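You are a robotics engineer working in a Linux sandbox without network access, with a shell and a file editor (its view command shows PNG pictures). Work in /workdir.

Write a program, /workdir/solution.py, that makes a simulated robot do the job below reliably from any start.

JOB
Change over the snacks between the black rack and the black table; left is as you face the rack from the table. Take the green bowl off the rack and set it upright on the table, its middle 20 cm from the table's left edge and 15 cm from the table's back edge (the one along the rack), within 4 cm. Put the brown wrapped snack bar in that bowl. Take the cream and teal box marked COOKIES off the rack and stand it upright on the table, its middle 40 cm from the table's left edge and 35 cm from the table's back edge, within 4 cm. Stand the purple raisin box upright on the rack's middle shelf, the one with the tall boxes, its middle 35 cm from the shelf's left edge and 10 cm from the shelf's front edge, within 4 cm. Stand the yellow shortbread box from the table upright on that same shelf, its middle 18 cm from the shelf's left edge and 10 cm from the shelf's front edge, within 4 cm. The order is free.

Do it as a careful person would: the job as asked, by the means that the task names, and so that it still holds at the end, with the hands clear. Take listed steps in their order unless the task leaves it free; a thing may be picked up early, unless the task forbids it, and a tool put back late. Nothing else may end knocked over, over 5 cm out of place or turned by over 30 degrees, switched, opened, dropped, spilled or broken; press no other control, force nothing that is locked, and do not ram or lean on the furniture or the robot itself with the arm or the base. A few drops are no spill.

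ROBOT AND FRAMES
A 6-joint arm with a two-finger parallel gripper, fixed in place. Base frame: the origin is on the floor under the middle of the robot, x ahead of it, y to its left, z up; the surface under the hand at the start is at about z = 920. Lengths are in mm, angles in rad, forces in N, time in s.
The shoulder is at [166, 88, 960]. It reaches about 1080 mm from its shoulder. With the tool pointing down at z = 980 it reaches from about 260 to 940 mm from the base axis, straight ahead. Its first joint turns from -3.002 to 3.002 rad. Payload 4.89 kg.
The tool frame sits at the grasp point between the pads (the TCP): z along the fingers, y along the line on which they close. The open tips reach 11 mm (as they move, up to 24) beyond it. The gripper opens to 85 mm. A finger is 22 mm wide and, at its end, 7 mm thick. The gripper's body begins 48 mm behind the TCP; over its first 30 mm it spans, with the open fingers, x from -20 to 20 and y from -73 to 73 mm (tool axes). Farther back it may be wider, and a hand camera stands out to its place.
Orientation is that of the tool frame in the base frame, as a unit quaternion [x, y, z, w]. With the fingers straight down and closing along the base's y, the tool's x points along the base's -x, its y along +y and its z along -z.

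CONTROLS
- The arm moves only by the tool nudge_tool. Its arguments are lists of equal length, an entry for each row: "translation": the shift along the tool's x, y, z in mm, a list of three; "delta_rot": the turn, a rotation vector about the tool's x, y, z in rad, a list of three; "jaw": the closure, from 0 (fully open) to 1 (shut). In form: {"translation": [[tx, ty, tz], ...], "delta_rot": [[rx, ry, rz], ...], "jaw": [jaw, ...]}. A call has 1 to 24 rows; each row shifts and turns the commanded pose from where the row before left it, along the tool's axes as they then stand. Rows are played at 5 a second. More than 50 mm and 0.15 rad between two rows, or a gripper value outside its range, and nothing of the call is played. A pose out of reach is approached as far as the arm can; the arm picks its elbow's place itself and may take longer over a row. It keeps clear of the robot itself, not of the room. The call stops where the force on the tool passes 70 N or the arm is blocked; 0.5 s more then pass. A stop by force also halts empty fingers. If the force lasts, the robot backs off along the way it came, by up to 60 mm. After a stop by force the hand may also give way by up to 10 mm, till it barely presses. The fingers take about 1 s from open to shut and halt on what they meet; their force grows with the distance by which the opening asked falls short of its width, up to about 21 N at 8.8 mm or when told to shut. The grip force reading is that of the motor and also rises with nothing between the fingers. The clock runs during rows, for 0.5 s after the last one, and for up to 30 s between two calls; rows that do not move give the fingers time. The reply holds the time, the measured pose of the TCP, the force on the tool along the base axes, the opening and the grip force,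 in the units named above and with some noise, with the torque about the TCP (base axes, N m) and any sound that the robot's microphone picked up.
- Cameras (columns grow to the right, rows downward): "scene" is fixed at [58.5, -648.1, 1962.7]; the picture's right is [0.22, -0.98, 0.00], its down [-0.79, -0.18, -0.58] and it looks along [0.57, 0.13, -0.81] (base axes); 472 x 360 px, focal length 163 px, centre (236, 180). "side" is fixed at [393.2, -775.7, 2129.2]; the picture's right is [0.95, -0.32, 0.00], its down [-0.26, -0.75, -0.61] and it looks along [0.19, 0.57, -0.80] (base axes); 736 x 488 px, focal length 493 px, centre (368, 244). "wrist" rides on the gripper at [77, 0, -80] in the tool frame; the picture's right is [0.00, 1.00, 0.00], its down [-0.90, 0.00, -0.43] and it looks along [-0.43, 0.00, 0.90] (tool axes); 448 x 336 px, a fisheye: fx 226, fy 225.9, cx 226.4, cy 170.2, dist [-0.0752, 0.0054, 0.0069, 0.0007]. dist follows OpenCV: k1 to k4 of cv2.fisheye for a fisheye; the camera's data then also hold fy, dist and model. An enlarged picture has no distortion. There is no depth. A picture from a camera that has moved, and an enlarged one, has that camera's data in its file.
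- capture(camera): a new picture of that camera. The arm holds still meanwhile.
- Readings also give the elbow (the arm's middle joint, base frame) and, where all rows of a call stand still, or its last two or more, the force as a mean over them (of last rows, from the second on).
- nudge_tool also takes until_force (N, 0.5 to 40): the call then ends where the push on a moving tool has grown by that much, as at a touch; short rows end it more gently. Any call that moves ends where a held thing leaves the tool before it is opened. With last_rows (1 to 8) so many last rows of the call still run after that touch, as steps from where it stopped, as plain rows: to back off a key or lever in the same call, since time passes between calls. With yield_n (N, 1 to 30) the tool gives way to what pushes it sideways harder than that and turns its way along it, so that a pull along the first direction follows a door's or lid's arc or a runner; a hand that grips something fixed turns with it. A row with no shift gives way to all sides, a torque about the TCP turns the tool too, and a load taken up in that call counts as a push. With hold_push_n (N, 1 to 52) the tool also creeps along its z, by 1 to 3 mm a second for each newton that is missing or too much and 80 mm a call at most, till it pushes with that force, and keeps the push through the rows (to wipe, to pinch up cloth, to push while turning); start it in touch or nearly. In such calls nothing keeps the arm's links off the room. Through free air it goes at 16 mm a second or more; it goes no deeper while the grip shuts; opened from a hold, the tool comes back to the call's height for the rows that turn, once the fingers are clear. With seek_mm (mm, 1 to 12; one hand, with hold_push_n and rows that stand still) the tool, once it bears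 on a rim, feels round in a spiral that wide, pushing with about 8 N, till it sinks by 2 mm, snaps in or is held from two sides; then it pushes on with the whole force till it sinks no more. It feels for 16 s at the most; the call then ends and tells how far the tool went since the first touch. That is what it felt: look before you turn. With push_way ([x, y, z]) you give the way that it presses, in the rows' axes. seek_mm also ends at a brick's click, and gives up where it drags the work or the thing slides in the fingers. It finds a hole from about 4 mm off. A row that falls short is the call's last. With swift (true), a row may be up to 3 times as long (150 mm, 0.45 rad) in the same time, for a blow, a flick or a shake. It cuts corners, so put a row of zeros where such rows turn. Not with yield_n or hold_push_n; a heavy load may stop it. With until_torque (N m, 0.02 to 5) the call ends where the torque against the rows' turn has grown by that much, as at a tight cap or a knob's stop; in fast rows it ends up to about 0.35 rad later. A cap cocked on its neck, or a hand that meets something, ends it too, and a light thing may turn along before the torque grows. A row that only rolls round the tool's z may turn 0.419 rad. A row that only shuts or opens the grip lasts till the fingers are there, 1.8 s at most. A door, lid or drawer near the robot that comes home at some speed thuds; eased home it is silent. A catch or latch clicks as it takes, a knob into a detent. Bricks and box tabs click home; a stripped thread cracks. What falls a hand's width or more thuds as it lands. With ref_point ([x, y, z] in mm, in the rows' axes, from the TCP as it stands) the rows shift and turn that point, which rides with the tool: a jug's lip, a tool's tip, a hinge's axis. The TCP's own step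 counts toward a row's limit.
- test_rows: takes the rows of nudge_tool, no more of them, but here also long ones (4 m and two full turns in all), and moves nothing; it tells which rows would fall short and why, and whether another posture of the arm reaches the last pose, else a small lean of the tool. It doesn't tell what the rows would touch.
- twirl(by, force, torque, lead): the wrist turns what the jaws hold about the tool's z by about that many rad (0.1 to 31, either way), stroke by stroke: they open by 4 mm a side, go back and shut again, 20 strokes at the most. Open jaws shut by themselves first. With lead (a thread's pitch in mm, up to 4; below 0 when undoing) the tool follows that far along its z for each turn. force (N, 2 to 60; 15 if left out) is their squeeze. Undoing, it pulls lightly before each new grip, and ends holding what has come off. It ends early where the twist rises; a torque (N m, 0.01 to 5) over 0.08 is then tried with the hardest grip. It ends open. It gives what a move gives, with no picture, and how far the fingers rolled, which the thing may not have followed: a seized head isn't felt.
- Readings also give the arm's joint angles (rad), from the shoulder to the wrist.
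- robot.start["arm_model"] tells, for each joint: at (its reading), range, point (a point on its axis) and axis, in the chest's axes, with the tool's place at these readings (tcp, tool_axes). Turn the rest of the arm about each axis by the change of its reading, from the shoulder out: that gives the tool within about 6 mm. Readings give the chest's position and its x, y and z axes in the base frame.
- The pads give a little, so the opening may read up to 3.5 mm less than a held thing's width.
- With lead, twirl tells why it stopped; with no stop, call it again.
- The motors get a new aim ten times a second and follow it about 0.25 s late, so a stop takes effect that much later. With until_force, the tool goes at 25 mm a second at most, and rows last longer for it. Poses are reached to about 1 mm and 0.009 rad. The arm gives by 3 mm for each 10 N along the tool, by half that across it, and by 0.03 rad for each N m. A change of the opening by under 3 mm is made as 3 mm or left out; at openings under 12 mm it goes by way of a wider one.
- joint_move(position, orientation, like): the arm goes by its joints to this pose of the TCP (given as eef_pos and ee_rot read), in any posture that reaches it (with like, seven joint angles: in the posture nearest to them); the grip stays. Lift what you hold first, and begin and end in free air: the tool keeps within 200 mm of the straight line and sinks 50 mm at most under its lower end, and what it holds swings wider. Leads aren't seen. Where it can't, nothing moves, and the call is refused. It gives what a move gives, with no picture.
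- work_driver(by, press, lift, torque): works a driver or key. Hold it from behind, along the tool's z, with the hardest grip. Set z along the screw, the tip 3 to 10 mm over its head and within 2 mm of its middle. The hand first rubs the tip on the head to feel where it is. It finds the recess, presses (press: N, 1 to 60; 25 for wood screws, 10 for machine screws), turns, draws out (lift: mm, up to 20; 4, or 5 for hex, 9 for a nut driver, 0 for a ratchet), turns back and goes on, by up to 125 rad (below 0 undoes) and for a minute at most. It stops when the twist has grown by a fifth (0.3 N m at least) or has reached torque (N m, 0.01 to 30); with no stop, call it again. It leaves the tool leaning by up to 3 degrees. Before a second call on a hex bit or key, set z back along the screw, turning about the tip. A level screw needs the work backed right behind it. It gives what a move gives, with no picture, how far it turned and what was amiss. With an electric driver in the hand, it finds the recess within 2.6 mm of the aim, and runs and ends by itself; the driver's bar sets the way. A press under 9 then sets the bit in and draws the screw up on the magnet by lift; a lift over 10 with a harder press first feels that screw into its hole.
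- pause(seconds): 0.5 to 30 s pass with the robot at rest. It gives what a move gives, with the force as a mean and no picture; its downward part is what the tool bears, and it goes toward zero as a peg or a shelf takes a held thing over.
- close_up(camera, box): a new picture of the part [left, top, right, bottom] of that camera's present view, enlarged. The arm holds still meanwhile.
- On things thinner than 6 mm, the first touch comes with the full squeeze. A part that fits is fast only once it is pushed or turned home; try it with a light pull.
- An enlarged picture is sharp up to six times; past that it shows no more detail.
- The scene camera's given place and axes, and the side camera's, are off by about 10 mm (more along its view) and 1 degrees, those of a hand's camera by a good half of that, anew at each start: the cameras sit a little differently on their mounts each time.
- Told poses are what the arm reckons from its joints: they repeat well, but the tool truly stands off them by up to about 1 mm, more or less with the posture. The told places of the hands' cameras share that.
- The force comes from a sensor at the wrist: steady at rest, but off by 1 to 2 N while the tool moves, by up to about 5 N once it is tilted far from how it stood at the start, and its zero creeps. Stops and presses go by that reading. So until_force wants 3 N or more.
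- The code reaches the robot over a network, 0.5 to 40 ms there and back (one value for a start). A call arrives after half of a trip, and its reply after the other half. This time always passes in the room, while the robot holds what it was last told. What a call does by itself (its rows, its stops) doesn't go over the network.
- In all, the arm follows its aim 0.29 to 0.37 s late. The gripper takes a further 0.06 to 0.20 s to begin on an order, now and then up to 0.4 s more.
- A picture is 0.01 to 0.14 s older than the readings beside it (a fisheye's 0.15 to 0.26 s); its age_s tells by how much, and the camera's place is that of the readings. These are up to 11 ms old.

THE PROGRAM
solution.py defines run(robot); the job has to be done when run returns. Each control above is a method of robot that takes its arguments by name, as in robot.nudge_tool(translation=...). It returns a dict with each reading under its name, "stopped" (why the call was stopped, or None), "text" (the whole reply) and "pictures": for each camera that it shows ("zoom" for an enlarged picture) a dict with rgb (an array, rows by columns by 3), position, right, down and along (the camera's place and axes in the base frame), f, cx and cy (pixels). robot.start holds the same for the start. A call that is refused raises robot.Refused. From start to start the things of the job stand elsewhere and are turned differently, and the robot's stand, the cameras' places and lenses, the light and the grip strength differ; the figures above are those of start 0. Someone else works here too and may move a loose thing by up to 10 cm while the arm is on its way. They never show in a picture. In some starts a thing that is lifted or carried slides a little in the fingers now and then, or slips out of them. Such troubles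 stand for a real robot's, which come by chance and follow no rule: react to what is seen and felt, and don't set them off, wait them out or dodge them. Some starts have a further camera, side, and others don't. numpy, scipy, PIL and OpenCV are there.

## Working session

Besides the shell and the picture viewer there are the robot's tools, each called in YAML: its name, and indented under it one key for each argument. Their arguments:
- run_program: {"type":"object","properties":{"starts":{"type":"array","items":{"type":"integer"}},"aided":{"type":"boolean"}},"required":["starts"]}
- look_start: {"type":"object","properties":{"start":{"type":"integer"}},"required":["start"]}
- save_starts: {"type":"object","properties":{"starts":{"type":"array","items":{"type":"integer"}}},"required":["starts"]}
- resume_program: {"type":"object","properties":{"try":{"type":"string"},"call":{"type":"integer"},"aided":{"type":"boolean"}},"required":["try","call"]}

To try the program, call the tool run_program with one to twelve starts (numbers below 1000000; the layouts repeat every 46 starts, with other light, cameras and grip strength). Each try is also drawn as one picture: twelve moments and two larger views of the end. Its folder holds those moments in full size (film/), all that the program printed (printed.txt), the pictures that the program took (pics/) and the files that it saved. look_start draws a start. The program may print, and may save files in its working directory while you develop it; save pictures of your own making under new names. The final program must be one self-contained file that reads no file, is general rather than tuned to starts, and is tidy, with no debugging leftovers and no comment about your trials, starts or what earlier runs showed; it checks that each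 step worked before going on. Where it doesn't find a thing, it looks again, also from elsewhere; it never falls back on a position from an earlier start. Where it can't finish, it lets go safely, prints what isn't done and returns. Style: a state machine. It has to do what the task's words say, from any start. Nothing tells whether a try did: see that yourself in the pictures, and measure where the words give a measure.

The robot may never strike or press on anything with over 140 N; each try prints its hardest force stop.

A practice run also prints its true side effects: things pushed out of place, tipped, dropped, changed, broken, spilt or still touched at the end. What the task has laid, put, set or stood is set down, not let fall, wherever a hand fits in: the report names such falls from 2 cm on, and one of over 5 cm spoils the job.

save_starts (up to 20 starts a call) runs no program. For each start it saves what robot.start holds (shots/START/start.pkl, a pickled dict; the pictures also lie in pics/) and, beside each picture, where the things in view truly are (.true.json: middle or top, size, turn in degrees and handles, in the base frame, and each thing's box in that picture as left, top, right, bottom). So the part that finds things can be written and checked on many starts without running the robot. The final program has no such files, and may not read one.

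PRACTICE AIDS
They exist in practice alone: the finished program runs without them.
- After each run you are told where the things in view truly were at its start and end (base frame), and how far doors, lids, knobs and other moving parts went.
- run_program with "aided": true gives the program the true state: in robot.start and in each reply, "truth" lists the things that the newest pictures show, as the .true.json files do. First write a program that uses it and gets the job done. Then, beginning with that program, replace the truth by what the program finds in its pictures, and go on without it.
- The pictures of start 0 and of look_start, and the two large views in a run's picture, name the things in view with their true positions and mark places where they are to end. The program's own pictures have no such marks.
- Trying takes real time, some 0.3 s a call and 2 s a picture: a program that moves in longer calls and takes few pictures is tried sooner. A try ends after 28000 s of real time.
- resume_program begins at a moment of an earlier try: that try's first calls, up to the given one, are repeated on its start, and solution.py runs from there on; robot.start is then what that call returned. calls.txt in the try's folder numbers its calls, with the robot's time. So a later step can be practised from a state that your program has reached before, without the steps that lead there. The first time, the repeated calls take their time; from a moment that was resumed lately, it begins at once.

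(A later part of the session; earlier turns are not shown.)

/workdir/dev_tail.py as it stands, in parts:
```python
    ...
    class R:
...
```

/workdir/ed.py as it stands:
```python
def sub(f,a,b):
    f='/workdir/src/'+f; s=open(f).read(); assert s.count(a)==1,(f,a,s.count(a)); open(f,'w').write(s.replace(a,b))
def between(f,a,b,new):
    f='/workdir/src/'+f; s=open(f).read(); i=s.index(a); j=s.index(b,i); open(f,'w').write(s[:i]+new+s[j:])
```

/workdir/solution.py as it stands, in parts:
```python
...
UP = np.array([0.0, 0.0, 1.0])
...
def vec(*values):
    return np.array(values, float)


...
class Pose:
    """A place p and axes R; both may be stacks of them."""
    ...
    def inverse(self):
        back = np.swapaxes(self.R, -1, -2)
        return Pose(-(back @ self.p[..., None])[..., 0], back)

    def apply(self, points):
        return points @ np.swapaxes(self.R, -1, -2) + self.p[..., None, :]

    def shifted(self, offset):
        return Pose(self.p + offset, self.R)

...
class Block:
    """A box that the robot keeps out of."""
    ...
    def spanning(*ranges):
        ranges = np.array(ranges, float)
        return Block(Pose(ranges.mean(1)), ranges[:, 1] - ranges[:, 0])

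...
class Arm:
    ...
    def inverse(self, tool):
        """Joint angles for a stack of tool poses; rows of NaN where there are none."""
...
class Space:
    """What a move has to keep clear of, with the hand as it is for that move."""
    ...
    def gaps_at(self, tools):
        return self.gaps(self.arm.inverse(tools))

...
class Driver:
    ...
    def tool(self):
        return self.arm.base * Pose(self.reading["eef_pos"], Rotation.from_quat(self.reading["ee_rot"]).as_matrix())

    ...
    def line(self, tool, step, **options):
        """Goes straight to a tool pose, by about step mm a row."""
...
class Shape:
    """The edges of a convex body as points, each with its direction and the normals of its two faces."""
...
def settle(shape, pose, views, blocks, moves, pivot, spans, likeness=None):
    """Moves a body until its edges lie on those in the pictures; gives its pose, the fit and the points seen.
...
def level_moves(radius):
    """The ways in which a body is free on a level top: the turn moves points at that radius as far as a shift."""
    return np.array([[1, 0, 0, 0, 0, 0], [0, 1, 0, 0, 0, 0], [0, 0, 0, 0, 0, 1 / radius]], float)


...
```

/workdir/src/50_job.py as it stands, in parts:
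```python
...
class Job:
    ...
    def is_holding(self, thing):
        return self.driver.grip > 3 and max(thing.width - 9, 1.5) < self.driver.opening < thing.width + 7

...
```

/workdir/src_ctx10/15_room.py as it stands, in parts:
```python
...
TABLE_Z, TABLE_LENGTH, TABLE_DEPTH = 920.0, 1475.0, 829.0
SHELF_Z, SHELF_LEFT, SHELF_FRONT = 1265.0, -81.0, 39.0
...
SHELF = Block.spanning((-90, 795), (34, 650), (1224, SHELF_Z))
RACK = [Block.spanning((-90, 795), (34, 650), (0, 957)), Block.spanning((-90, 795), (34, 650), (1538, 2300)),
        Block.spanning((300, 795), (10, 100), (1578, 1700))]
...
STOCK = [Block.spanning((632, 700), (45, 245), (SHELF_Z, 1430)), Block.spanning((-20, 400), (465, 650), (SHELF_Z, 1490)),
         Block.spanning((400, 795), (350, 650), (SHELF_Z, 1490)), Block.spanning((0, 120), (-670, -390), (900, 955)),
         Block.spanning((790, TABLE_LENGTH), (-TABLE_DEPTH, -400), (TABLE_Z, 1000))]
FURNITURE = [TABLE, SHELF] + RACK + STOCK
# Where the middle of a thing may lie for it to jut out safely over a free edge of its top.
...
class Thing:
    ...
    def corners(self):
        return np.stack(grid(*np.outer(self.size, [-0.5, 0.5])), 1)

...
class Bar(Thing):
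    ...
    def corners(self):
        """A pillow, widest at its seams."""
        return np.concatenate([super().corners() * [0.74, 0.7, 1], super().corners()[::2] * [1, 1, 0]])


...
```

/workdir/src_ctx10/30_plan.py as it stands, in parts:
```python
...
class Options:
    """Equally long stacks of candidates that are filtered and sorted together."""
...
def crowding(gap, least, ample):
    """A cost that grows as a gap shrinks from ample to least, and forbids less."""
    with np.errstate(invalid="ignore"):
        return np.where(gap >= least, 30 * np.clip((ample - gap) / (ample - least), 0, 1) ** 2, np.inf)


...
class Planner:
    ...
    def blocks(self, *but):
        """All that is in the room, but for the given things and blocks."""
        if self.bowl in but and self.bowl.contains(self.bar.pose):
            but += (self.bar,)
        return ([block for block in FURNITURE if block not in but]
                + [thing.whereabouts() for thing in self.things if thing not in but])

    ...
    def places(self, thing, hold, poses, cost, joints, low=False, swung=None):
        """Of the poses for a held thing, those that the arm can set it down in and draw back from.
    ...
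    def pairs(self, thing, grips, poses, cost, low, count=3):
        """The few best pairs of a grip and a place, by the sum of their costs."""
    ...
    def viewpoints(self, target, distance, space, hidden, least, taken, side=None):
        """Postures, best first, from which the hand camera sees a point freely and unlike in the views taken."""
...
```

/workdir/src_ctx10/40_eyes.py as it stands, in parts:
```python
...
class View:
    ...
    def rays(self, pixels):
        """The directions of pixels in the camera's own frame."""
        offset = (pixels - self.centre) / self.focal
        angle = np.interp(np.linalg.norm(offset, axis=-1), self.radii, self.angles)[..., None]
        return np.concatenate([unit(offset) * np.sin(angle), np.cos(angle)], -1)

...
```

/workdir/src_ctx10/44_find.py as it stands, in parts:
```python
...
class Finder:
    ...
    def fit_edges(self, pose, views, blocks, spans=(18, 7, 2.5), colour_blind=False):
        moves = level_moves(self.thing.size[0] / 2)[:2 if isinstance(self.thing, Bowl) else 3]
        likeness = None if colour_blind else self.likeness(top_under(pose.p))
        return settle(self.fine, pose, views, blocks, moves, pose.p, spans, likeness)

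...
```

```bash
cd /workdir && cat src/46_sight.py; cat dev_tail.py; cat mk.sh
```

```text
class Eyes:
    """Keeps the hand camera's views, and reads the furniture and the things from them."""
    TABLE_TOP = Shape(np.stack(grid((0, TABLE_LENGTH), (-TABLE_DEPTH, 0), (TABLE_Z - 1, TABLE_Z)), 1), 14)
    VIEWS_TO_TUNE = 16
    LEAST_MERIT, SURE_MERIT = 1.1, 1.38

    def __init__(self, driver, things):
        self.driver, self.arm, self.things = driver, driver.arm, things
        pictures = driver.reading["pictures"]
        self.overview, self.first_views = View(pictures["scene"]), [View(pictures["wrist"], driver.opening)]
        self.last_views, self.mount, self.cast, self.tuned_with = [], np.zeros(6), None, 0

    def capture(self, opening=None):
        self.driver.rest()
        view = View(self.driver.robot.capture(camera="wrist")["pictures"]["wrist"], opening)
        view.camera = self.arm.base * view.told * mount_error(self.mount)
        return view

    def snap(self):
        """A view of the room, which is kept."""
        view = self.capture(self.driver.opening)
        self.last_views = self.last_views[-3:] + [view]
        if len(self.first_views) < self.VIEWS_TO_TUNE:
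            self.first_views.append(view)
        return view

    def stand_in(self, base):
        self.arm.stand_in(base)
        for view in self.first_views + self.last_views:
            view.camera = base * view.told * mount_error(self.mount)

    def find_room(self):
        """Finds the table with no knowledge of where it is; tells whether that worked."""
        self.stand_in(Pose(np.zeros(3)))
        self.stand_in(find_table([self.overview] + self.first_views))
        return self.fit_table() > 0.68

    def fit_table(self):
        """Puts the table's edges on those in the pictures; tells how well they fit."""
        fits = [settle(self.TABLE_TOP, Pose(np.zeros(3)), self.first_views, [SHELF] + RACK[1:] + STOCK[3:],
                       level_moves(700), vec(300, -400, TABLE_Z), spans, lambda view: 1 - np.clip(view.greenness * 10, 0, 1))
                for spans in ((50, 18, 7, 3), (16, 6, 3))]
        error, fit, _ = max(fits, key=lambda fit: fit[1])
        self.stand_in(error.inverse() * self.arm.base)
        return fit

    def tune(self):
        """Works out the camera's mount, the table's place and the colour cast; tells whether all agree."""
        self.mount, self.tuned_with = calibrate(self.first_views, self.mount), len(self.first_views)
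        self.stand_in(self.arm.base)
        tones = np.concatenate([top_tones(view, TABLE_Z) for view in self.first_views])
        self.cast = np.median(tones - tones[:, 1:2], 0)
        return self.fit_table() > 0.76

    def neighbours(self, thing):
        """The blocks of the other standing things whose places are known."""
        return [other.block() for other in self.things
                if other is not thing and other.pose is not None and not other.doubt and not isinstance(other, Bar)]

    def search(self, thing, views, places):
        """The pose over the places that suits the thing best, or None; and whether that is beyond doubt."""
        if self.tuned_with < len(self.first_views):
            self.tune()
        finder, neighbours = Finder(thing, self.cast), self.neighbours(thing)
        best, merit = None, self.LEAST_MERIT
        for attitude in thing.attitudes:
            poses = finder.guesses(places, attitude, views, SCREENS + neighbours)
            if thing.pose is not None and abs(thing.pose.R[2] @ attitude[2]) > 0.8:
                poses.append(thing.resting(thing.pose))
            for pose in poses:
                pose, worth = finder.refine(pose, views, SCREENS + neighbours)
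                if worth > merit and least_gap(pose.apply(finder.inside)[None], 0, neighbours + STOCK)[0] > -4:
                    best, merit = pose, worth
            if merit > self.SURE_MERIT and best.tilt < 0.2 and not thing.fallen:
                break
        return best, merit > self.SURE_MERIT

    def follow(self, thing, view, held=()):
        """The thing's pose if a close view bears it out, else one near it that fits the view, else None."""
        finder, blocks = Finder(thing, self.cast), SCREENS + self.neighbours(thing) + list(held)
        own = max(finder.fit_edges(thing.pose, [view], blocks, (5, 2), blind)[1] + 0.22 * blind for blind in (False, True))
        places = places_near(thing.pose.p, 115)
        shifted = Pose(places + UP * (thing.pose.p[2] - thing.top), np.tile(thing.pose.R, (len(places), 1, 1)))
        rivals = unlike_best(shifted, finder.silhouette(shifted, [view], thing.top, blocks)[0])
        rivals = [finder.fit_edges(pose, [view], blocks) for pose in rivals]
        rivals = [(pose, fit) for pose, fit, count in rivals if count > 20 and thing.strayed(pose) > 16]
        rival, fit = max(rivals + [(None, 0.95)], key=lambda rival: rival[1])
        return thing.pose if own > max(0.85, fit - 0.18) else rival

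    def in_hand(self, box, gripped, hold):
        """The hold on a box that may have slid and swung down between the pads: given are the first and the last known."""
        view, tool, likeness = self.capture(), self.driver.tool, Finder(box, self.cast).likeness(TABLE_Z)
        shape, palm = Shape(box.corners() * [1, 1 - 3 / box.width, 1], 7), Block(tool * Pose([0, 0, -100]), [60, 150, 100])
        pose, moves = tool * gripped, np.kron(np.diag([1, 1 / 110]), tool.R.T)
        axis = tool.R[:, 1] * np.sign(np.cross(pose.p - tool.p, tool.R[:, 1])[2])
        guesses = [(Pose(tool.p - UP * drop, rotation(axis * swing)) * pose.shifted(-tool.p), 14, 0.0)
                   for swing, drop in zip(*grid(rad(np.arange(0, 66, 13)), [0, 18, 36, 54]))]
        best, merit = hold, 0.6
        for guess, first_span, bonus in [(tool * hold, 4, 0.05)] + guesses:
            for span in (first_span, first_span / 2, 3):
                for free, reach in (([0, 2, 4], span), ([1, 3, 5], 2)):
                    guess, fit, count = settle(shape, guess, [view], [palm], moves[free], tool.p, [reach], likeness)
            worth = fit + bonus - 0.0015 * np.linalg.norm((guess * gripped.inverse()).p - tool.p)
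            if (worth > merit and count > 15 and -0.2 < rotvec(guess.R @ pose.R.T) @ axis < 1.3
                    and box.block(guess).distance(tool.backed(-8).p) < 12):
                best, merit = tool.inverse() * guess, worth
        return best if np.linalg.norm(best.apply(box.corners()) - hold.apply(box.corners()), axis=1).max() > 17 else hold

    def way_up(self, box, views):
        """By its print, 1 if a box is the right way up in its pose, -1 if it is upside down, 0 if the views don't tell."""
        z, x = np.meshgrid(np.linspace(0.44, -0.44, 50), np.linspace(-0.45, 0.45, 60), indexing="ij")
        matches = [(0.0, 0.0)]
        for view in views:
            side = np.sign((view.camera.p - box.pose.p) @ box.pose.R[:, 1])
            face = box.pose.apply(np.stack([-side * x, side / 2 + 0 * x, z], -1) * box.size)
            sight = view.camera.p - face.mean((0, 1))
            if (side * box.pose.R[:, 1] @ sight / (sight @ sight) > 1 / 1300
                    and view.shows(face, SCREENS + self.neighbours(box)).mean() > 0.9):
                seen = cv2.resize(pick(view.tones, view.project(face)).min(-1), (12, 10), interpolation=cv2.INTER_AREA)
                matches.append([max(np.corrcoef(seen.ravel()[::way], face.ravel())[0, 1] for face in box.prints)
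                                for way in (1, -1)])
        upright, upside_down = np.max(matches, 0)
        return np.sign(upright - upside_down) * (max(upright, upside_down) > 0.6 and abs(upright - upside_down) > 0.15)

    def misses(self, thing, views):
        """Whether views that were taken for something else show that the thing has gone from its place."""
        views = [view for view in views if np.linalg.norm(view.camera.p - thing.pose.p) < 600]
        blocks = SCREENS + self.neighbours(thing)
        _, fit, count = Finder(thing, self.cast).fit_edges(thing.pose, views, blocks, (12, 4), colour_blind=True)
        return count > 70 and fit < 0.58

    def finds_in(self, bowl, bar, views):
        """Whether the bowl shows the bar's colours within."""
        inside = bowl.pose.apply(bowl.rings(24, [(10, 25), (24, 25), (38, 28)]))
        return Finder(bar, self.cast).coverage(lambda view: inside, views, bowl.top, SCREENS)[0][0] > 0.15


WEAK={}
UPSET={}
RESUME=None
MISPLACE=(70,46)
def run(robot):
    import time,traceback,pickle,inspect
    if RESUME:
        old=pickle.load(open(RESUME+'/log.pkl','rb'))[0]; now=robot.start; real=robot
        class W:
            start=old['start']; Refused=real.Refused
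            def __getattr__(s,k): return getattr(real,k)
        robot=W()
    np.set_printoptions(suppress=True,precision=1,linewidth=200)
    TN={'green bowl':'bowl'}; j=Job(robot); t0=time.time(); E=j.eyes; d=j.driver; tr={}; LOG=[]; TXT=[]; S={}
    def note(*a): TXT.append('[%.0f] '%d.reading['t']+' '.join(str(x) for x in a))
    def say(*a): print(*a); note(*a)
    aided='truth' in robot.start
    def upd(truth):
        for t in truth or []:
            if 'centre' in t and not(t['name']=='bowl' and t['centre'][2]>1580): tr[t['name']]=t
    base=None
    if aided:
        T=[t for t in robot.start['truth'] if t['name']=='black table'][0]; upd(robot.start['truth'])
        base=(Pose(vec(*T['top'][:2],0),about_z(rad(T['yaw'])))*Pose([-737.2,414.5,0])).inverse()
    LOG.append(dict(start=robot.start,base=base and (base.p,base.R)))
    def err(thing,pose):
        t=tr.get(TN.get(thing.name,thing.name))
        if t is None or pose is None: return None
        q=j.arm.base*Pose(t['centre'],about_z(rad(t['yaw'])))
        return vec(*((pose.p-q.p)@q.R)[:2],0 if isinstance(thing,Bowl) else np.degrees(wrap(pose.yaw-q.yaw,np.pi)))
    cap=robot.capture
    class R:
        Refused=robot.Refused
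        def __getattr__(s,k): return getattr(robot,k)
        def capture(s,**k):
            r=cap(**k); upd(r.get('truth'))
            LOG.append(dict(pic=r['pictures']['wrist'],truth=r.get('truth'),alltruth=dict(tr),reading={k:x for k,x in d.reading.items() if k not in('pictures','truth','text')},state=S.get('s'),thing=j.thing and j.thing.name,hold=j.hold and (j.hold.p,j.hold.R),
              caller=[f.function for f in inspect.stack()[2:6]],poses={t.name:t.pose and (t.pose.p,t.pose.R) for t in j.things},mybase=(j.arm.base.p,j.arm.base.R),mount=E.mount))
            return r
    d.robot=R()
    def hook(obj,name,after):
        f=getattr(obj,name)
        def g(*a,**k):
            if obj is j and not a: S['s']=name if name in STATES else S.get('s')
            try: r=f(*a,**k)
            except Trouble: raise
            except Exception:
                if name in STATES: traceback.print_exc()
                raise
            after(r,*a,**k); return r
        g.__name__=name; setattr(obj,name,g)
    STATES='find_room survey choose approach swing_round drag take lift carry roll_upright set_down release recover inspect give_up finish'.split()
    def st(name):
        def after(n):
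            if name=='choose' and n.__name__=='approach' and j.plan.state=='drag': say('  DRAG',j.thing.name,j.thing.pose.p,j.plan.track.p.round().tolist(),np.degrees(j.plan.track.yaw[2]).round(),j.plan.press.R[:,2].round(2))
            elif name=='choose' and n.__name__=='approach' and j.plan.state=='swing_round': say('  STROKE',j.thing.pose.p,np.degrees(j.thing.pose.yaw).round(),j.plan.stroke.tool.p,j.plan.stroke.tool.R.round(2).tolist())
            elif name=='choose' and n.__name__=='approach':
                z=j.plan.grip.tool.R[:,2]; note(f'PLAN {j.thing.name} az{np.degrees(np.arctan2(z[1],z[0])):.0f} dip{np.degrees(np.arcsin(-z[2])):.0f} cam{j.plan.grip.tool.R[2,0]:.1f} cost{j.plan.grip.cost:.0f} low{j.plan.low} to {j.plan.place.pose.p.round()}')
            if name=='roll_upright': say('  rolled',(j.place.touch.p-j.place.tool.p).round(),'left',(d.tool.p-j.place.tool.p).round(),d.force,d.reading['stopped'] and d.reading['stopped'][:50])
            if name=='take':
                note('took',d.opening,d.grip,'give %.2f'%d.give)
                if j.thing.name in WEAK and not j.plan.low: j.thing.grip_force=13.
                if not WEAK and j.thing.grip_force and abs(d.grip-j.thing.grip_force)>5: say('  grip',j.thing.name,d.grip,d.opening)
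            if name=='set_down':
                dz=d.tool.p[2]-j.place.tool.p[2]; note('down dz %.1f'%dz,d.force,d.opening,d.grip)
                if abs(dz)>12: say('  down',j.thing.name,'dz %.0f'%dz)
        return after
    for n in STATES: hook(j,n,st(n))
    def a_tune(fit,*a):
        e=base and (j.arm.base*base.inverse()); S['room']=e and vec(*(e.apply(vec(300,-150,0)[None])[0]-[300,-150,0])[:2],np.degrees(e.yaw))
        note('tune',len(E.first_views),'fit %.2f'%fit,'mount',E.mount,'roomerr',S['room'])
        if fit<(0.75 if len(E.first_views)<6 else .92) or (e and np.abs(S['room']).max()>(25 if len(E.first_views)<6 else 6)): say('  tune',len(E.first_views),'fit %.2f'%fit,S['room'])
    hook(E,'fit_table',a_tune)
    ref=Finder.refine
    def refine(s,*a,**k):
        r=ref(s,*a,**k); S.setdefault('m',[]).append((r[1],r[0])); return r
    Finder.refine=refine
    def a_search(r,thing,views,places):
        M=S.pop('m'); m=max([x[0] for x in M if x[1] is r[0]] or [x[0] for x in M]); e=err(thing,r[0])
        t=('search',len(LOG)-1,thing.name,len(views),'merit %.2f'%m,r[0] and r[0].p.round(),r[0] and 'yaw %.0f tilt %.0f'%(np.degrees(r[0].yaw),np.degrees(r[0].tilt)),'err',e)
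        (say if not r[1] or (e is not None and np.abs(e).max()>(7 if len(views)==2 else 15)) else note)(' ',*t)
    hook(E,'search',a_search)
    hook(E,'follow',lambda r,thing,*a: (note if r is thing.pose and np.abs(err(thing,r) if aided else 0).max()<12 else say)('  follow',len(LOG)-1,thing.name,'same' if r is thing.pose else r and (r.p-thing.pose.p).round(),'err',err(thing,thing.pose)))
    hook(E,'misses',lambda r,thing,*a: r and say('  misses',len(LOG)-1,thing.name,err(thing,thing.pose)))
    def a_play(r,tools,jaws=None,**o):
        tx=d.reading['text']
        if 'leant' in tx or 'thud' in tx: say('  TEXT',S.get('s'),[l for l in tx.split('\n') if 'leant' in l or 'thud' in l])
        if (r and (not o or S.get('s')=='approach')) or (not r and np.linalg.norm(d.tool.p-tools.p[-1])>6): say('  PLAY',S.get('s'),str(r)[:60],d.tool.p,'aim',tools.p[-1],d.force)
    hook(d,'play',a_play)
    def a_hand(r,box,gripped,hold):
        t=tr.get(box.name); ex=''; LOG[-1]['inhand']=(gripped.p,gripped.R)
        e=d.tool*r; dc=np.linalg.norm(r.apply(box.corners())-hold.apply(box.corners()),axis=1).max()
        if t: c=j.arm.base.apply(vec(*t['centre'])[None])[0]; ex=('err',((e.p-c)@d.tool.R).round(),'true tilt',t.get('tilt',0))
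        (note if dc<17 and (not t or np.linalg.norm(e.p-c)<14) else say)('   inhand',len(LOG)-1,S.get('s'),box.name[:5],'dc %.0f'%dc,(r.p-hold.p).round(),'tilt %.0f'%np.degrees(e.tilt),*ex)
    hook(E,'in_hand',a_hand)
    hook(E,'way_up',lambda r,box,views: say('  way_up',len(LOG)-1,box.name,len(views),r,'tilt %.0f'%np.degrees(box.pose.tilt)))
    for t in j.things: t.grip_force=WEAK.get(t.name,t.grip_force)
    hook(d,'set_opening',lambda r,o,**k: S.get('s')=='take' and note('   ask %.1f'%o,d.opening,d.grip))
    up=UPSET.get(round(robot.start['eef_pos'][1]),UPSET.get('all'))
    if callable(up): up=up(robot.start)
    if up:
        # practice only: lay a thing flat / upside down on purpose, then let the job go on
        carry=j.carry; todo=list(up)
        def carry2():
            t=j.thing; k=j.things.index(t); u=[x for x in todo if x[0]==k]
            if not u: return carry()
            todo.remove(u[0]); _,x,y,top=u[0]; sp=j.planner.carrying(t,j.hold,TABLE,SHELF); rng=np.random.default_rng(0); n=6000
            if k==0:
                P=j.planner; t.fallen=True; flip=rotation([np.pi,0,0]); keep=t.pose
                t.pose=min((Pose([*e,944.5],flip) for e in LEDGES[TABLE_Z]),key=lambda p:P.ledge_cost(t,p)); g=P.grips(t)
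                g=g[int(np.argmax(np.abs(g.hold.R-j.hold.R).max((1,2))<.1)) if 0 else int(np.argmin(np.abs(g.hold.R[:,2,:]*0+g.hold.R[:,:,2]-j.hold.R[:,2]).sum(1).round(1)))]
                top_=g.tool.shifted(g.rise); path=P.carrying(t,j.hold).route(d.joints,j.arm.inverse(top_.shifted(UP*25))[0],12)
                if path is None: say('  NO PATH'); t.pose=keep; return carry()
                j.travel(path,sp,.7); d.line(top_,4,until_force=4); sh=np.linspace(0,1,25)[1:]
                d.play(d.tool.towards(g.tool,sh),1-np.interp(sh,[0,1],[12,66])/85,until_force=12); d.line(g.before,4); d.set_opening(0); c=Pose(t.pose.p+UP*0-g.way_in*120,g.tool.R); d.line(c,4); d.line(c.shifted(g.way_in*85),3,until_force=12); d.line(c.shifted(-g.way_in*30),5); say('  UPSET',t.name)
                j.hold=None; t.doubt=20.; d.set_opening(85.); j.update(); say('  now',t.pose.p,t.lying)
                if t.lying:
                    P.tracks=lambda th,turn:[Pose(np.linspace(th.pose.p,th.pose.p+[60,200,0],31),about_z(np.zeros(31)))]; j.plan=P.drag(t); del P.tracks
                    if j.plan: return j.approach
                return j.choose
            if k==0: R=about_z(rng.uniform(0,7,n))@rotation(heading(rng.uniform(0,7,n))*rad(rng.uniform(153,168,(n,1))))
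            else: R=about_z(rng.uniform(0,7,n))@rotation(np.outer(rng.choice([-1,1],n)*rad(rng.uniform(40,60,n)+25*(k==2)),[1,0,0]))
            low=(t.corners()@np.swapaxes(R,1,2))[...,2].min(1)
            tools=Pose(np.c_[x+rng.normal(0,25,n),y+rng.normal(0,25,n),top+rng.uniform(5,[260,40,100,40][k],n)-low],R)*j.hold.inverse()
            q=j.arm.inverse(tools); ok=(sp.gaps(q)>12)&(j.planner.space(85.,t).gaps(q)>8)&(j.planner.space(85.,t).gaps_at(tools.backed(80+0*low))>8)
            for i in sorted(np.flatnonzero(ok),key=lambda i:np.abs(q[i]-d.joints).sum()+tools.p[i,2]/20)[:10]:
                path=j.planner.carrying(t,j.hold).route(d.joints,q[i],15)
                if path is not None: break
            else: say('  NO UPSET',ok.sum()); return carry()
            j.travel(path,sp,.7); d.set_opening(85.); d.line(d.tool.backed(80),10); say('  UPSET',t.name)
            j.let_go(100.); t.fallen=True; return j.choose
        carry2.__name__='carry'; j.carry=carry2
    if MISPLACE:
        # practice only: believe a box to stand elsewhere, so that a finger comes down on it
        pf=j.plan_for; done=set()
        def pf2(t,mr):
            p=pf(t,mr)
            if p and p.state=='take' and isinstance(t,Box) and t not in done and not p.low:
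                done.add(t); g=p.grip; keep=t.pose; a=unit(g.tool.R[:,2]*[1,1,0]); t.pose=t.pose.shifted(a*MISPLACE[0]+g.tool.R[:,1]*MISPLACE[1]); q=pf(t,mr)
                say('  MISPLACED',t.name,bool(q))
                if q: return q
                t.pose=keep
            return p
        j.plan_for=pf2
    if RESUME:
        def again():
            d.rest(); E.mount=old['final'][2]; E.stand_in(Pose(*old['final'][:2])); d.gauge_grip(); j.room_found=j.bowl.fallen=True; j.bowl.top=TABLE_Z; return j.survey
        j.find_room=again
    try: j.run()
    except Exception: traceback.print_exc()
    print('t %.0f real %.0f pics %d'%(d.reading['t'],time.time()-t0,len(LOG)),'room',S.get('room'))
    LOG[0]['final']=(j.arm.base.p,j.arm.base.R,E.mount)
    pickle.dump(LOG,open('log.pkl','wb')); open('notes.txt','w').write('\n'.join(TXT)+'\n')
cat src/*.py dev_tail.py > solution.py; python -m py_compile solution.py
```

```bash
cd /workdir && cat src/*.py > solution.py && python -m py_compile solution.py && awk 'length>120{print FILENAME": "FNR": "length}' src/*.py; python -m pyflakes solution.py 2>&1 | head; python - <<'E'
import ast,re,collections
s=open('/workdir/solution.py').read()
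t=ast.parse(s)
defs=[]
for n in ast.walk(t):
    if isinstance(n,(ast.FunctionDef,ast.ClassDef)): defs.append(n.name)
    if isinstance(n,ast.Assign):
        for x in n.targets:
            for y in ast.walk(x):
                if isinstance(y,ast.Name): defs.append(y.id)
                if isinstance(y,ast.Attribute): defs.append(y.attr)
    if isinstance(n,(ast.Import,ast.ImportFrom)):
        for a in n.names: defs.append(a.asname or a.name)
for d in sorted(set(defs)):
    if len(re.findall(r'\b'+re.escape(d)+r'\b',s))<2: print('unused',d)
# unused locals / args
for f in ast.walk(t):
    if isinstance(f,ast.FunctionDef):
        st={y.id for y in ast.walk(f) if isinstance(y,ast.Name) and isinstance(y.ctx,ast.Store)}|{a.arg for a in f.args.args}
        ld={y.id for y in ast.walk(f) if isinstance(y,ast.Name) and isinstance(y.ctx,ast.Load)}
        u=st-ld-{'_','self'}
        if u: print(f.name,u)
E
grep -n -i -E "trial|start [0-9]|earlier run|debug|truth|open\(|pickle|TODO" solution.py; grep -n "print(" solution.py
```

```text
src/15_room.py: 17: 121
src/30_plan.py: 110: 121
src/30_plan.py: 168: 121
src/30_plan.py: 271: 122
src/30_plan.py: 335: 121
src/30_plan.py: 345: 123
src/40_eyes.py: 111: 121
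src/44_find.py: 65: 121
src/46_sight.py: 43: 125
src/46_sight.py: 83: 123
src/46_sight.py: 93: 123
src/46_sight.py: 95: 123
src/46_sight.py: 109: 121
src/46_sight.py: 112: 123
src/50_job.py: 78: 122
src/50_job.py: 167: 122
src/50_job.py: 182: 122
src/50_job.py: 233: 123
src/50_job.py: 341: 121
python3.13: No module named pyflakes
unused __len__
unused __mul__
1698:                print(f"{state.__name__}: {trouble}")
1756:        print(f"The {thing.name} is not where it was.")
1908:        print("Not done: " + ", ".join(undone) if undone else "All done.")
1957:        print(f"The {self.thing.name} has shifted in the fingers.")
```

```bash
cd /workdir && cp -r src src_ctx11 && cp solution.py /tmp/before.py && awk 'length>120{print FILENAME": "FNR": "$0}' src/*.py; cat ed.py
```

```text
src/15_room.py: 17: STOCK = [Block.spanning((632, 700), (45, 245), (SHELF_Z, 1430)), Block.spanning((-20, 400), (465, 650), (SHELF_Z, 1490)),
src/30_plan.py: 110:     return Options(tool=Pose(point, axes), way_in=axes[..., 2], hold=Pose(point, square).inverse() * bar.pose, cost=cost)
src/30_plan.py: 168:         return Space(self.arm, self.blocks(thing), thing.width, hold.apply(outline), self.blocks(thing, *load_may_touch))
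src/30_plan.py: 271:         costs = [crowding(raised.gaps_at(places.touch.shifted(UP * rise)), 7, 20) + 8 * i for i, rise in enumerate(rises)]
src/30_plan.py: 335:         """Clear tracks, best first, on which a lying thing slides to a ledge with one bend at most, and turns so far."""
src/30_plan.py: 345:                 track = Pose(np.concatenate([np.linspace(start, bends[i], 16), np.linspace(bends[i], end, 16)[1:]]), turns)
src/40_eyes.py: 111:         a, b = ((cameras.R[k] @ rays[..., None])[..., 0] for k, rays in ((first, pairs[:, 2:5]), (second, pairs[:, 5:])))
src/44_find.py: 65:         """The two colour maps, averaged over the last axis of the points where views show them, and how much that is."""
src/46_sight.py: 43:                        level_moves(700), vec(300, -400, TABLE_Z), spans, lambda view: 1 - np.clip(view.greenness * 10, 0, 1))
src/46_sight.py: 83:         own = max(finder.fit_edges(thing.pose, [view], blocks, (5, 2), blind)[1] + 0.22 * blind for blind in (False, True))
src/46_sight.py: 93:         """The hold on a box that may have slid and swung down between the pads: given are the first and the last known."""
src/46_sight.py: 95:         shape, palm = Shape(box.corners() * [1, 1 - 3 / box.width, 1], 7), Block(tool * Pose([0, 0, -100]), [60, 150, 100])
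src/46_sight.py: 109:         return best if np.linalg.norm(best.apply(box.corners()) - hold.apply(box.corners()), axis=1).max() > 17 else hold
src/46_sight.py: 112:         """By its print, 1 if a box is the right way up in its pose, -1 if it is upside down, 0 if the views don't tell."""
src/50_job.py: 78:         """Takes the open hand to just before the thing, the last stretch by feel, and looks whether it is still there."""
src/50_job.py: 167:                 return self.roll_upright if np.linalg.norm(self.place.touch.p - self.place.tool.p) > 22 else self.set_down
src/50_job.py: 182:         """Lowers the thing until it touches; a touch that comes early has to come twice, with the thing standing flat."""
src/50_job.py: 233:             if self.is_holding(self.thing) and not self.driver.line(self.driver.tool.shifted(-UP * 500), 3, until_force=5):
src/50_job.py: 341:         views = self.planner.viewpoints(target, distance, space, hidden, least_gap, self.eyes.last_views[-unlike:], side)
def sub(f,a,b):
    f='/workdir/src/'+f; s=open(f).read(); assert s.count(a)==1,(f,a,s.count(a)); open(f,'w').write(s.replace(a,b))
def between(f,a,b,new):
    f='/workdir/src/'+f; s=open(f).read(); i=s.index(a); j=s.index(b,i); open(f,'w').write(s[:i]+new+s[j:])
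```

```bash
cd /workdir && python - <<'E'
from ed import *
between('15_room.py','STOCK = [','FURNITURE =','''STOCK = [Block.spanning((632, 700), (45, 245), (SHELF_Z, 1430)),
         Block.spanning((-20, 400), (465, 650), (SHELF_Z, 1490)),
         Block.spanning((400, 795), (350, 650), (SHELF_Z, 1490)),
         Block.spanning((0, 120), (-670, -390), (900, 955)),
         Block.spanning((790, TABLE_LENGTH), (-TABLE_DEPTH, -400), (TABLE_Z, 1000))]
''')
sub('30_plan.py','''    return Options(tool=Pose(point, axes), way_in=axes[..., 2], hold=Pose(point, square).inverse() * bar.pose, cost=cost)''',
'''    hold = Pose(point, square).inverse() * bar.pose
    return Options(tool=Pose(point, axes), way_in=axes[..., 2], hold=hold, cost=cost)''')
sub('30_plan.py','''        return Space(self.arm, self.blocks(thing), thing.width, hold.apply(outline), self.blocks(thing, *load_may_touch))''',
'''        load_blocks = self.blocks(thing, *load_may_touch)
        return Space(self.arm, self.blocks(thing), thing.width, hold.apply(outline), load_blocks)''')
sub('30_plan.py','''        costs = [crowding(raised.gaps_at(places.touch.shifted(UP * rise)), 7, 20) + 8 * i for i, rise in enumerate(rises)]''',
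'''        costs = [crowding(raised.gaps_at(places.touch.shifted(UP * rise)), 7, 20) + 8 * i
                 for i, rise in enumerate(rises)]''')
sub('30_plan.py','''"""Clear tracks, best first, on which a lying thing slides to a ledge with one bend at most, and turns so far."""''',
'''"""Clear tracks, best first, on which a lying thing slides to a ledge with one bend at most, and so turns."""''')
sub('30_plan.py','''                track = Pose(np.concatenate([np.linspace(start, bends[i], 16), np.linspace(bends[i], end, 16)[1:]]), turns)''',
'''                points = np.concatenate([np.linspace(start, bends[i], 16), np.linspace(bends[i], end, 16)[1:]])
                track = Pose(points, turns)''')
sub('40_eyes.py','''        a, b = ((cameras.R[k] @ rays[..., None])[..., 0] for k, rays in ((first, pairs[:, 2:5]), (second, pairs[:, 5:])))''',
'''        a = (cameras.R[first] @ pairs[:, 2:5, None])[..., 0]
        b = (cameras.R[second] @ pairs[:, 5:, None])[..., 0]''')
sub('44_find.py','''"""The two colour maps, averaged over the last axis of the points where views show them, and how much that is."""''',
'''"""The two colour maps, averaged over the last axis of the points where views show them; and their weight."""''')
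sub('46_sight.py','''        fits = [settle(self.TABLE_TOP, Pose(np.zeros(3)), self.first_views, [SHELF] + RACK[1:] + STOCK[3:],
                       level_moves(700), vec(300, -400, TABLE_Z), spans, lambda view: 1 - np.clip(view.greenness * 10, 0, 1))
''','''        fits = [settle(self.TABLE_TOP, Pose(np.zeros(3)), self.first_views, [SHELF] + RACK[1:] + STOCK[3:],
                       level_moves(700), vec(300, -400, TABLE_Z), spans,
                       lambda view: 1 - np.clip(view.greenness * 10, 0, 1))
''')
sub('46_sight.py','''        own = max(finder.fit_edges(thing.pose, [view], blocks, (5, 2), blind)[1] + 0.22 * blind for blind in (False, True))''',
'''        own = max(finder.fit_edges(thing.pose, [view], blocks, (5, 2), blind)[1] + 0.22 * blind
                  for blind in (False, True))''')
sub('46_sight.py','''"""The hold on a box that may have slid and swung down between the pads: given are the first and the last known."""''',
'''"""The hold on a box that may have slid and swung down between the pads, given the first and the last known."""''')
sub('46_sight.py','''        shape, palm = Shape(box.corners() * [1, 1 - 3 / box.width, 1], 7), Block(tool * Pose([0, 0, -100]), [60, 150, 100])''',
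'''        shape = Shape(box.corners() * [1, 1 - 3 / box.width, 1], 7)
        palm = Block(tool * Pose([0, 0, -100]), [60, 150, 100])''')
sub('46_sight.py','''        return best if np.linalg.norm(best.apply(box.corners()) - hold.apply(box.corners()), axis=1).max() > 17 else hold''',
'''        shift = np.linalg.norm(best.apply(box.corners()) - hold.apply(box.corners()), axis=1).max()
        return best if shift > 17 else hold''')
sub('46_sight.py','''"""By its print, 1 if a box is the right way up in its pose, -1 if it is upside down, 0 if the views don't tell."""''',
'''"""By its print, 1 if a box is the right way up in its pose, -1 if upside down, 0 if the views don't tell."""''')
sub('50_job.py','''"""Takes the open hand to just before the thing, the last stretch by feel, and looks whether it is still there."""''',
'''"""Takes the open hand to just before the thing, the last stretch by feel, and looks if it is still there."""''')
sub('50_job.py','''                return self.roll_upright if np.linalg.norm(self.place.touch.p - self.place.tool.p) > 22 else self.set_down''',
'''                swung = np.linalg.norm(self.place.touch.p - self.place.tool.p) > 22
                return self.roll_upright if swung else self.set_down''')
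sub('50_job.py','''"""Lowers the thing until it touches; a touch that comes early has to come twice, with the thing standing flat."""''',
'''"""Lowers the thing until it touches; an early touch has to come twice, with the thing standing flat."""''')
sub('50_job.py','''            if self.is_holding(self.thing) and not self.driver.line(self.driver.tool.shifted(-UP * 500), 3, until_force=5):''',
'''            below = self.driver.tool.shifted(-UP * 500)
            if self.is_holding(self.thing) and not self.driver.line(below, 3, until_force=5):''')
sub('50_job.py','''        views = self.planner.viewpoints(target, distance, space, hidden, least_gap, self.eyes.last_views[-unlike:], side)''',
'''        taken = self.eyes.last_views[-unlike:]
        views = self.planner.viewpoints(target, distance, space, hidden, least_gap, taken, side)''')
E
sed -i 's/^MISPLACE=.*/MISPLACE=None/' dev_tail.py
cat src/*.py > solution.py; python -m py_compile solution.py; awk 'length>120{print FILENAME": "FNR": "$0}' src/*.py; diff /tmp/before.py solution.py | head -120; tail -5 solution.py
```

```text
326,327c326,329
< STOCK = [Block.spanning((632, 700), (45, 245), (SHELF_Z, 1430)), Block.spanning((-20, 400), (465, 650), (SHELF_Z, 1490)),
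<          Block.spanning((400, 795), (350, 650), (SHELF_Z, 1490)), Block.spanning((0, 120), (-670, -390), (900, 955)),
---
> STOCK = [Block.spanning((632, 700), (45, 245), (SHELF_Z, 1430)),
>          Block.spanning((-20, 400), (465, 650), (SHELF_Z, 1490)),
>          Block.spanning((400, 795), (350, 650), (SHELF_Z, 1490)),
>          Block.spanning((0, 120), (-670, -390), (900, 955)),
857c859,860
<     return Options(tool=Pose(point, axes), way_in=axes[..., 2], hold=Pose(point, square).inverse() * bar.pose, cost=cost)
---
>     hold = Pose(point, square).inverse() * bar.pose
>     return Options(tool=Pose(point, axes), way_in=axes[..., 2], hold=hold, cost=cost)
915c918,919
<         return Space(self.arm, self.blocks(thing), thing.width, hold.apply(outline), self.blocks(thing, *load_may_touch))
---
>         load_blocks = self.blocks(thing, *load_may_touch)
>         return Space(self.arm, self.blocks(thing), thing.width, hold.apply(outline), load_blocks)
1018c1022,1023
<         costs = [crowding(raised.gaps_at(places.touch.shifted(UP * rise)), 7, 20) + 8 * i for i, rise in enumerate(rises)]
---
>         costs = [crowding(raised.gaps_at(places.touch.shifted(UP * rise)), 7, 20) + 8 * i
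>                  for i, rise in enumerate(rises)]
1082c1087
<         """Clear tracks, best first, on which a lying thing slides to a ledge with one bend at most, and turns so far."""
---
>         """Clear tracks, best first, on which a lying thing slides to a ledge with one bend at most, and so turns."""
1092c1097,1098
<                 track = Pose(np.concatenate([np.linspace(start, bends[i], 16), np.linspace(bends[i], end, 16)[1:]]), turns)
---
>                 points = np.concatenate([np.linspace(start, bends[i], 16), np.linspace(bends[i], end, 16)[1:]])
>                 track = Pose(points, turns)
1298c1304,1305
<         a, b = ((cameras.R[k] @ rays[..., None])[..., 0] for k, rays in ((first, pairs[:, 2:5]), (second, pairs[:, 5:])))
---
>         a = (cameras.R[first] @ pairs[:, 2:5, None])[..., 0]
>         b = (cameras.R[second] @ pairs[:, 5:, None])[..., 0]
1488c1495
<         """The two colour maps, averaged over the last axis of the points where views show them, and how much that is."""
---
>         """The two colour maps, averaged over the last axis of the points where views show them; and their weight."""
1573c1580,1581
<                        level_moves(700), vec(300, -400, TABLE_Z), spans, lambda view: 1 - np.clip(view.greenness * 10, 0, 1))
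---
>                        level_moves(700), vec(300, -400, TABLE_Z), spans,
>                        lambda view: 1 - np.clip(view.greenness * 10, 0, 1))
1613c1621,1622
<         own = max(finder.fit_edges(thing.pose, [view], blocks, (5, 2), blind)[1] + 0.22 * blind for blind in (False, True))
---
>         own = max(finder.fit_edges(thing.pose, [view], blocks, (5, 2), blind)[1] + 0.22 * blind
>                   for blind in (False, True))
1623c1632
<         """The hold on a box that may have slid and swung down between the pads: given are the first and the last known."""
---
>         """The hold on a box that may have slid and swung down between the pads, given the first and the last known."""
1625c1634,1635
<         shape, palm = Shape(box.corners() * [1, 1 - 3 / box.width, 1], 7), Block(tool * Pose([0, 0, -100]), [60, 150, 100])
---
>         shape = Shape(box.corners() * [1, 1 - 3 / box.width, 1], 7)
>         palm = Block(tool * Pose([0, 0, -100]), [60, 150, 100])
1639c1649,1650
<         return best if np.linalg.norm(best.apply(box.corners()) - hold.apply(box.corners()), axis=1).max() > 17 else hold
---
>         shift = np.linalg.norm(best.apply(box.corners()) - hold.apply(box.corners()), axis=1).max()
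>         return best if shift > 17 else hold
1642c1653
<         """By its print, 1 if a box is the right way up in its pose, -1 if it is upside down, 0 if the views don't tell."""
---
>         """By its print, 1 if a box is the right way up in its pose, -1 if upside down, 0 if the views don't tell."""
1745c1756
<         """Takes the open hand to just before the thing, the last stretch by feel, and looks whether it is still there."""
---
>         """Takes the open hand to just before the thing, the last stretch by feel, and looks if it is still there."""
1834c1845,1846
<                 return self.roll_upright if np.linalg.norm(self.place.touch.p - self.place.tool.p) > 22 else self.set_down
---
>                 swung = np.linalg.norm(self.place.touch.p - self.place.tool.p) > 22
>                 return self.roll_upright if swung else self.set_down
1849c1861
<         """Lowers the thing until it touches; a touch that comes early has to come twice, with the thing standing flat."""
---
>         """Lowers the thing until it touches; an early touch has to come twice, with the thing standing flat."""
1900c1912,1913
<             if self.is_holding(self.thing) and not self.driver.line(self.driver.tool.shifted(-UP * 500), 3, until_force=5):
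---
>             below = self.driver.tool.shifted(-UP * 500)
>             if self.is_holding(self.thing) and not self.driver.line(below, 3, until_force=5):
2008c2021,2022
<         views = self.planner.viewpoints(target, distance, space, hidden, least_gap, self.eyes.last_views[-unlike:], side)
---
>         taken = self.eyes.last_views[-unlike:]
>         views = self.planner.viewpoints(target, distance, space, hidden, least_gap, taken, side)
                    other.doubt = MAY_BE_MOVED


def run(robot):
    Job(robot).run()
```

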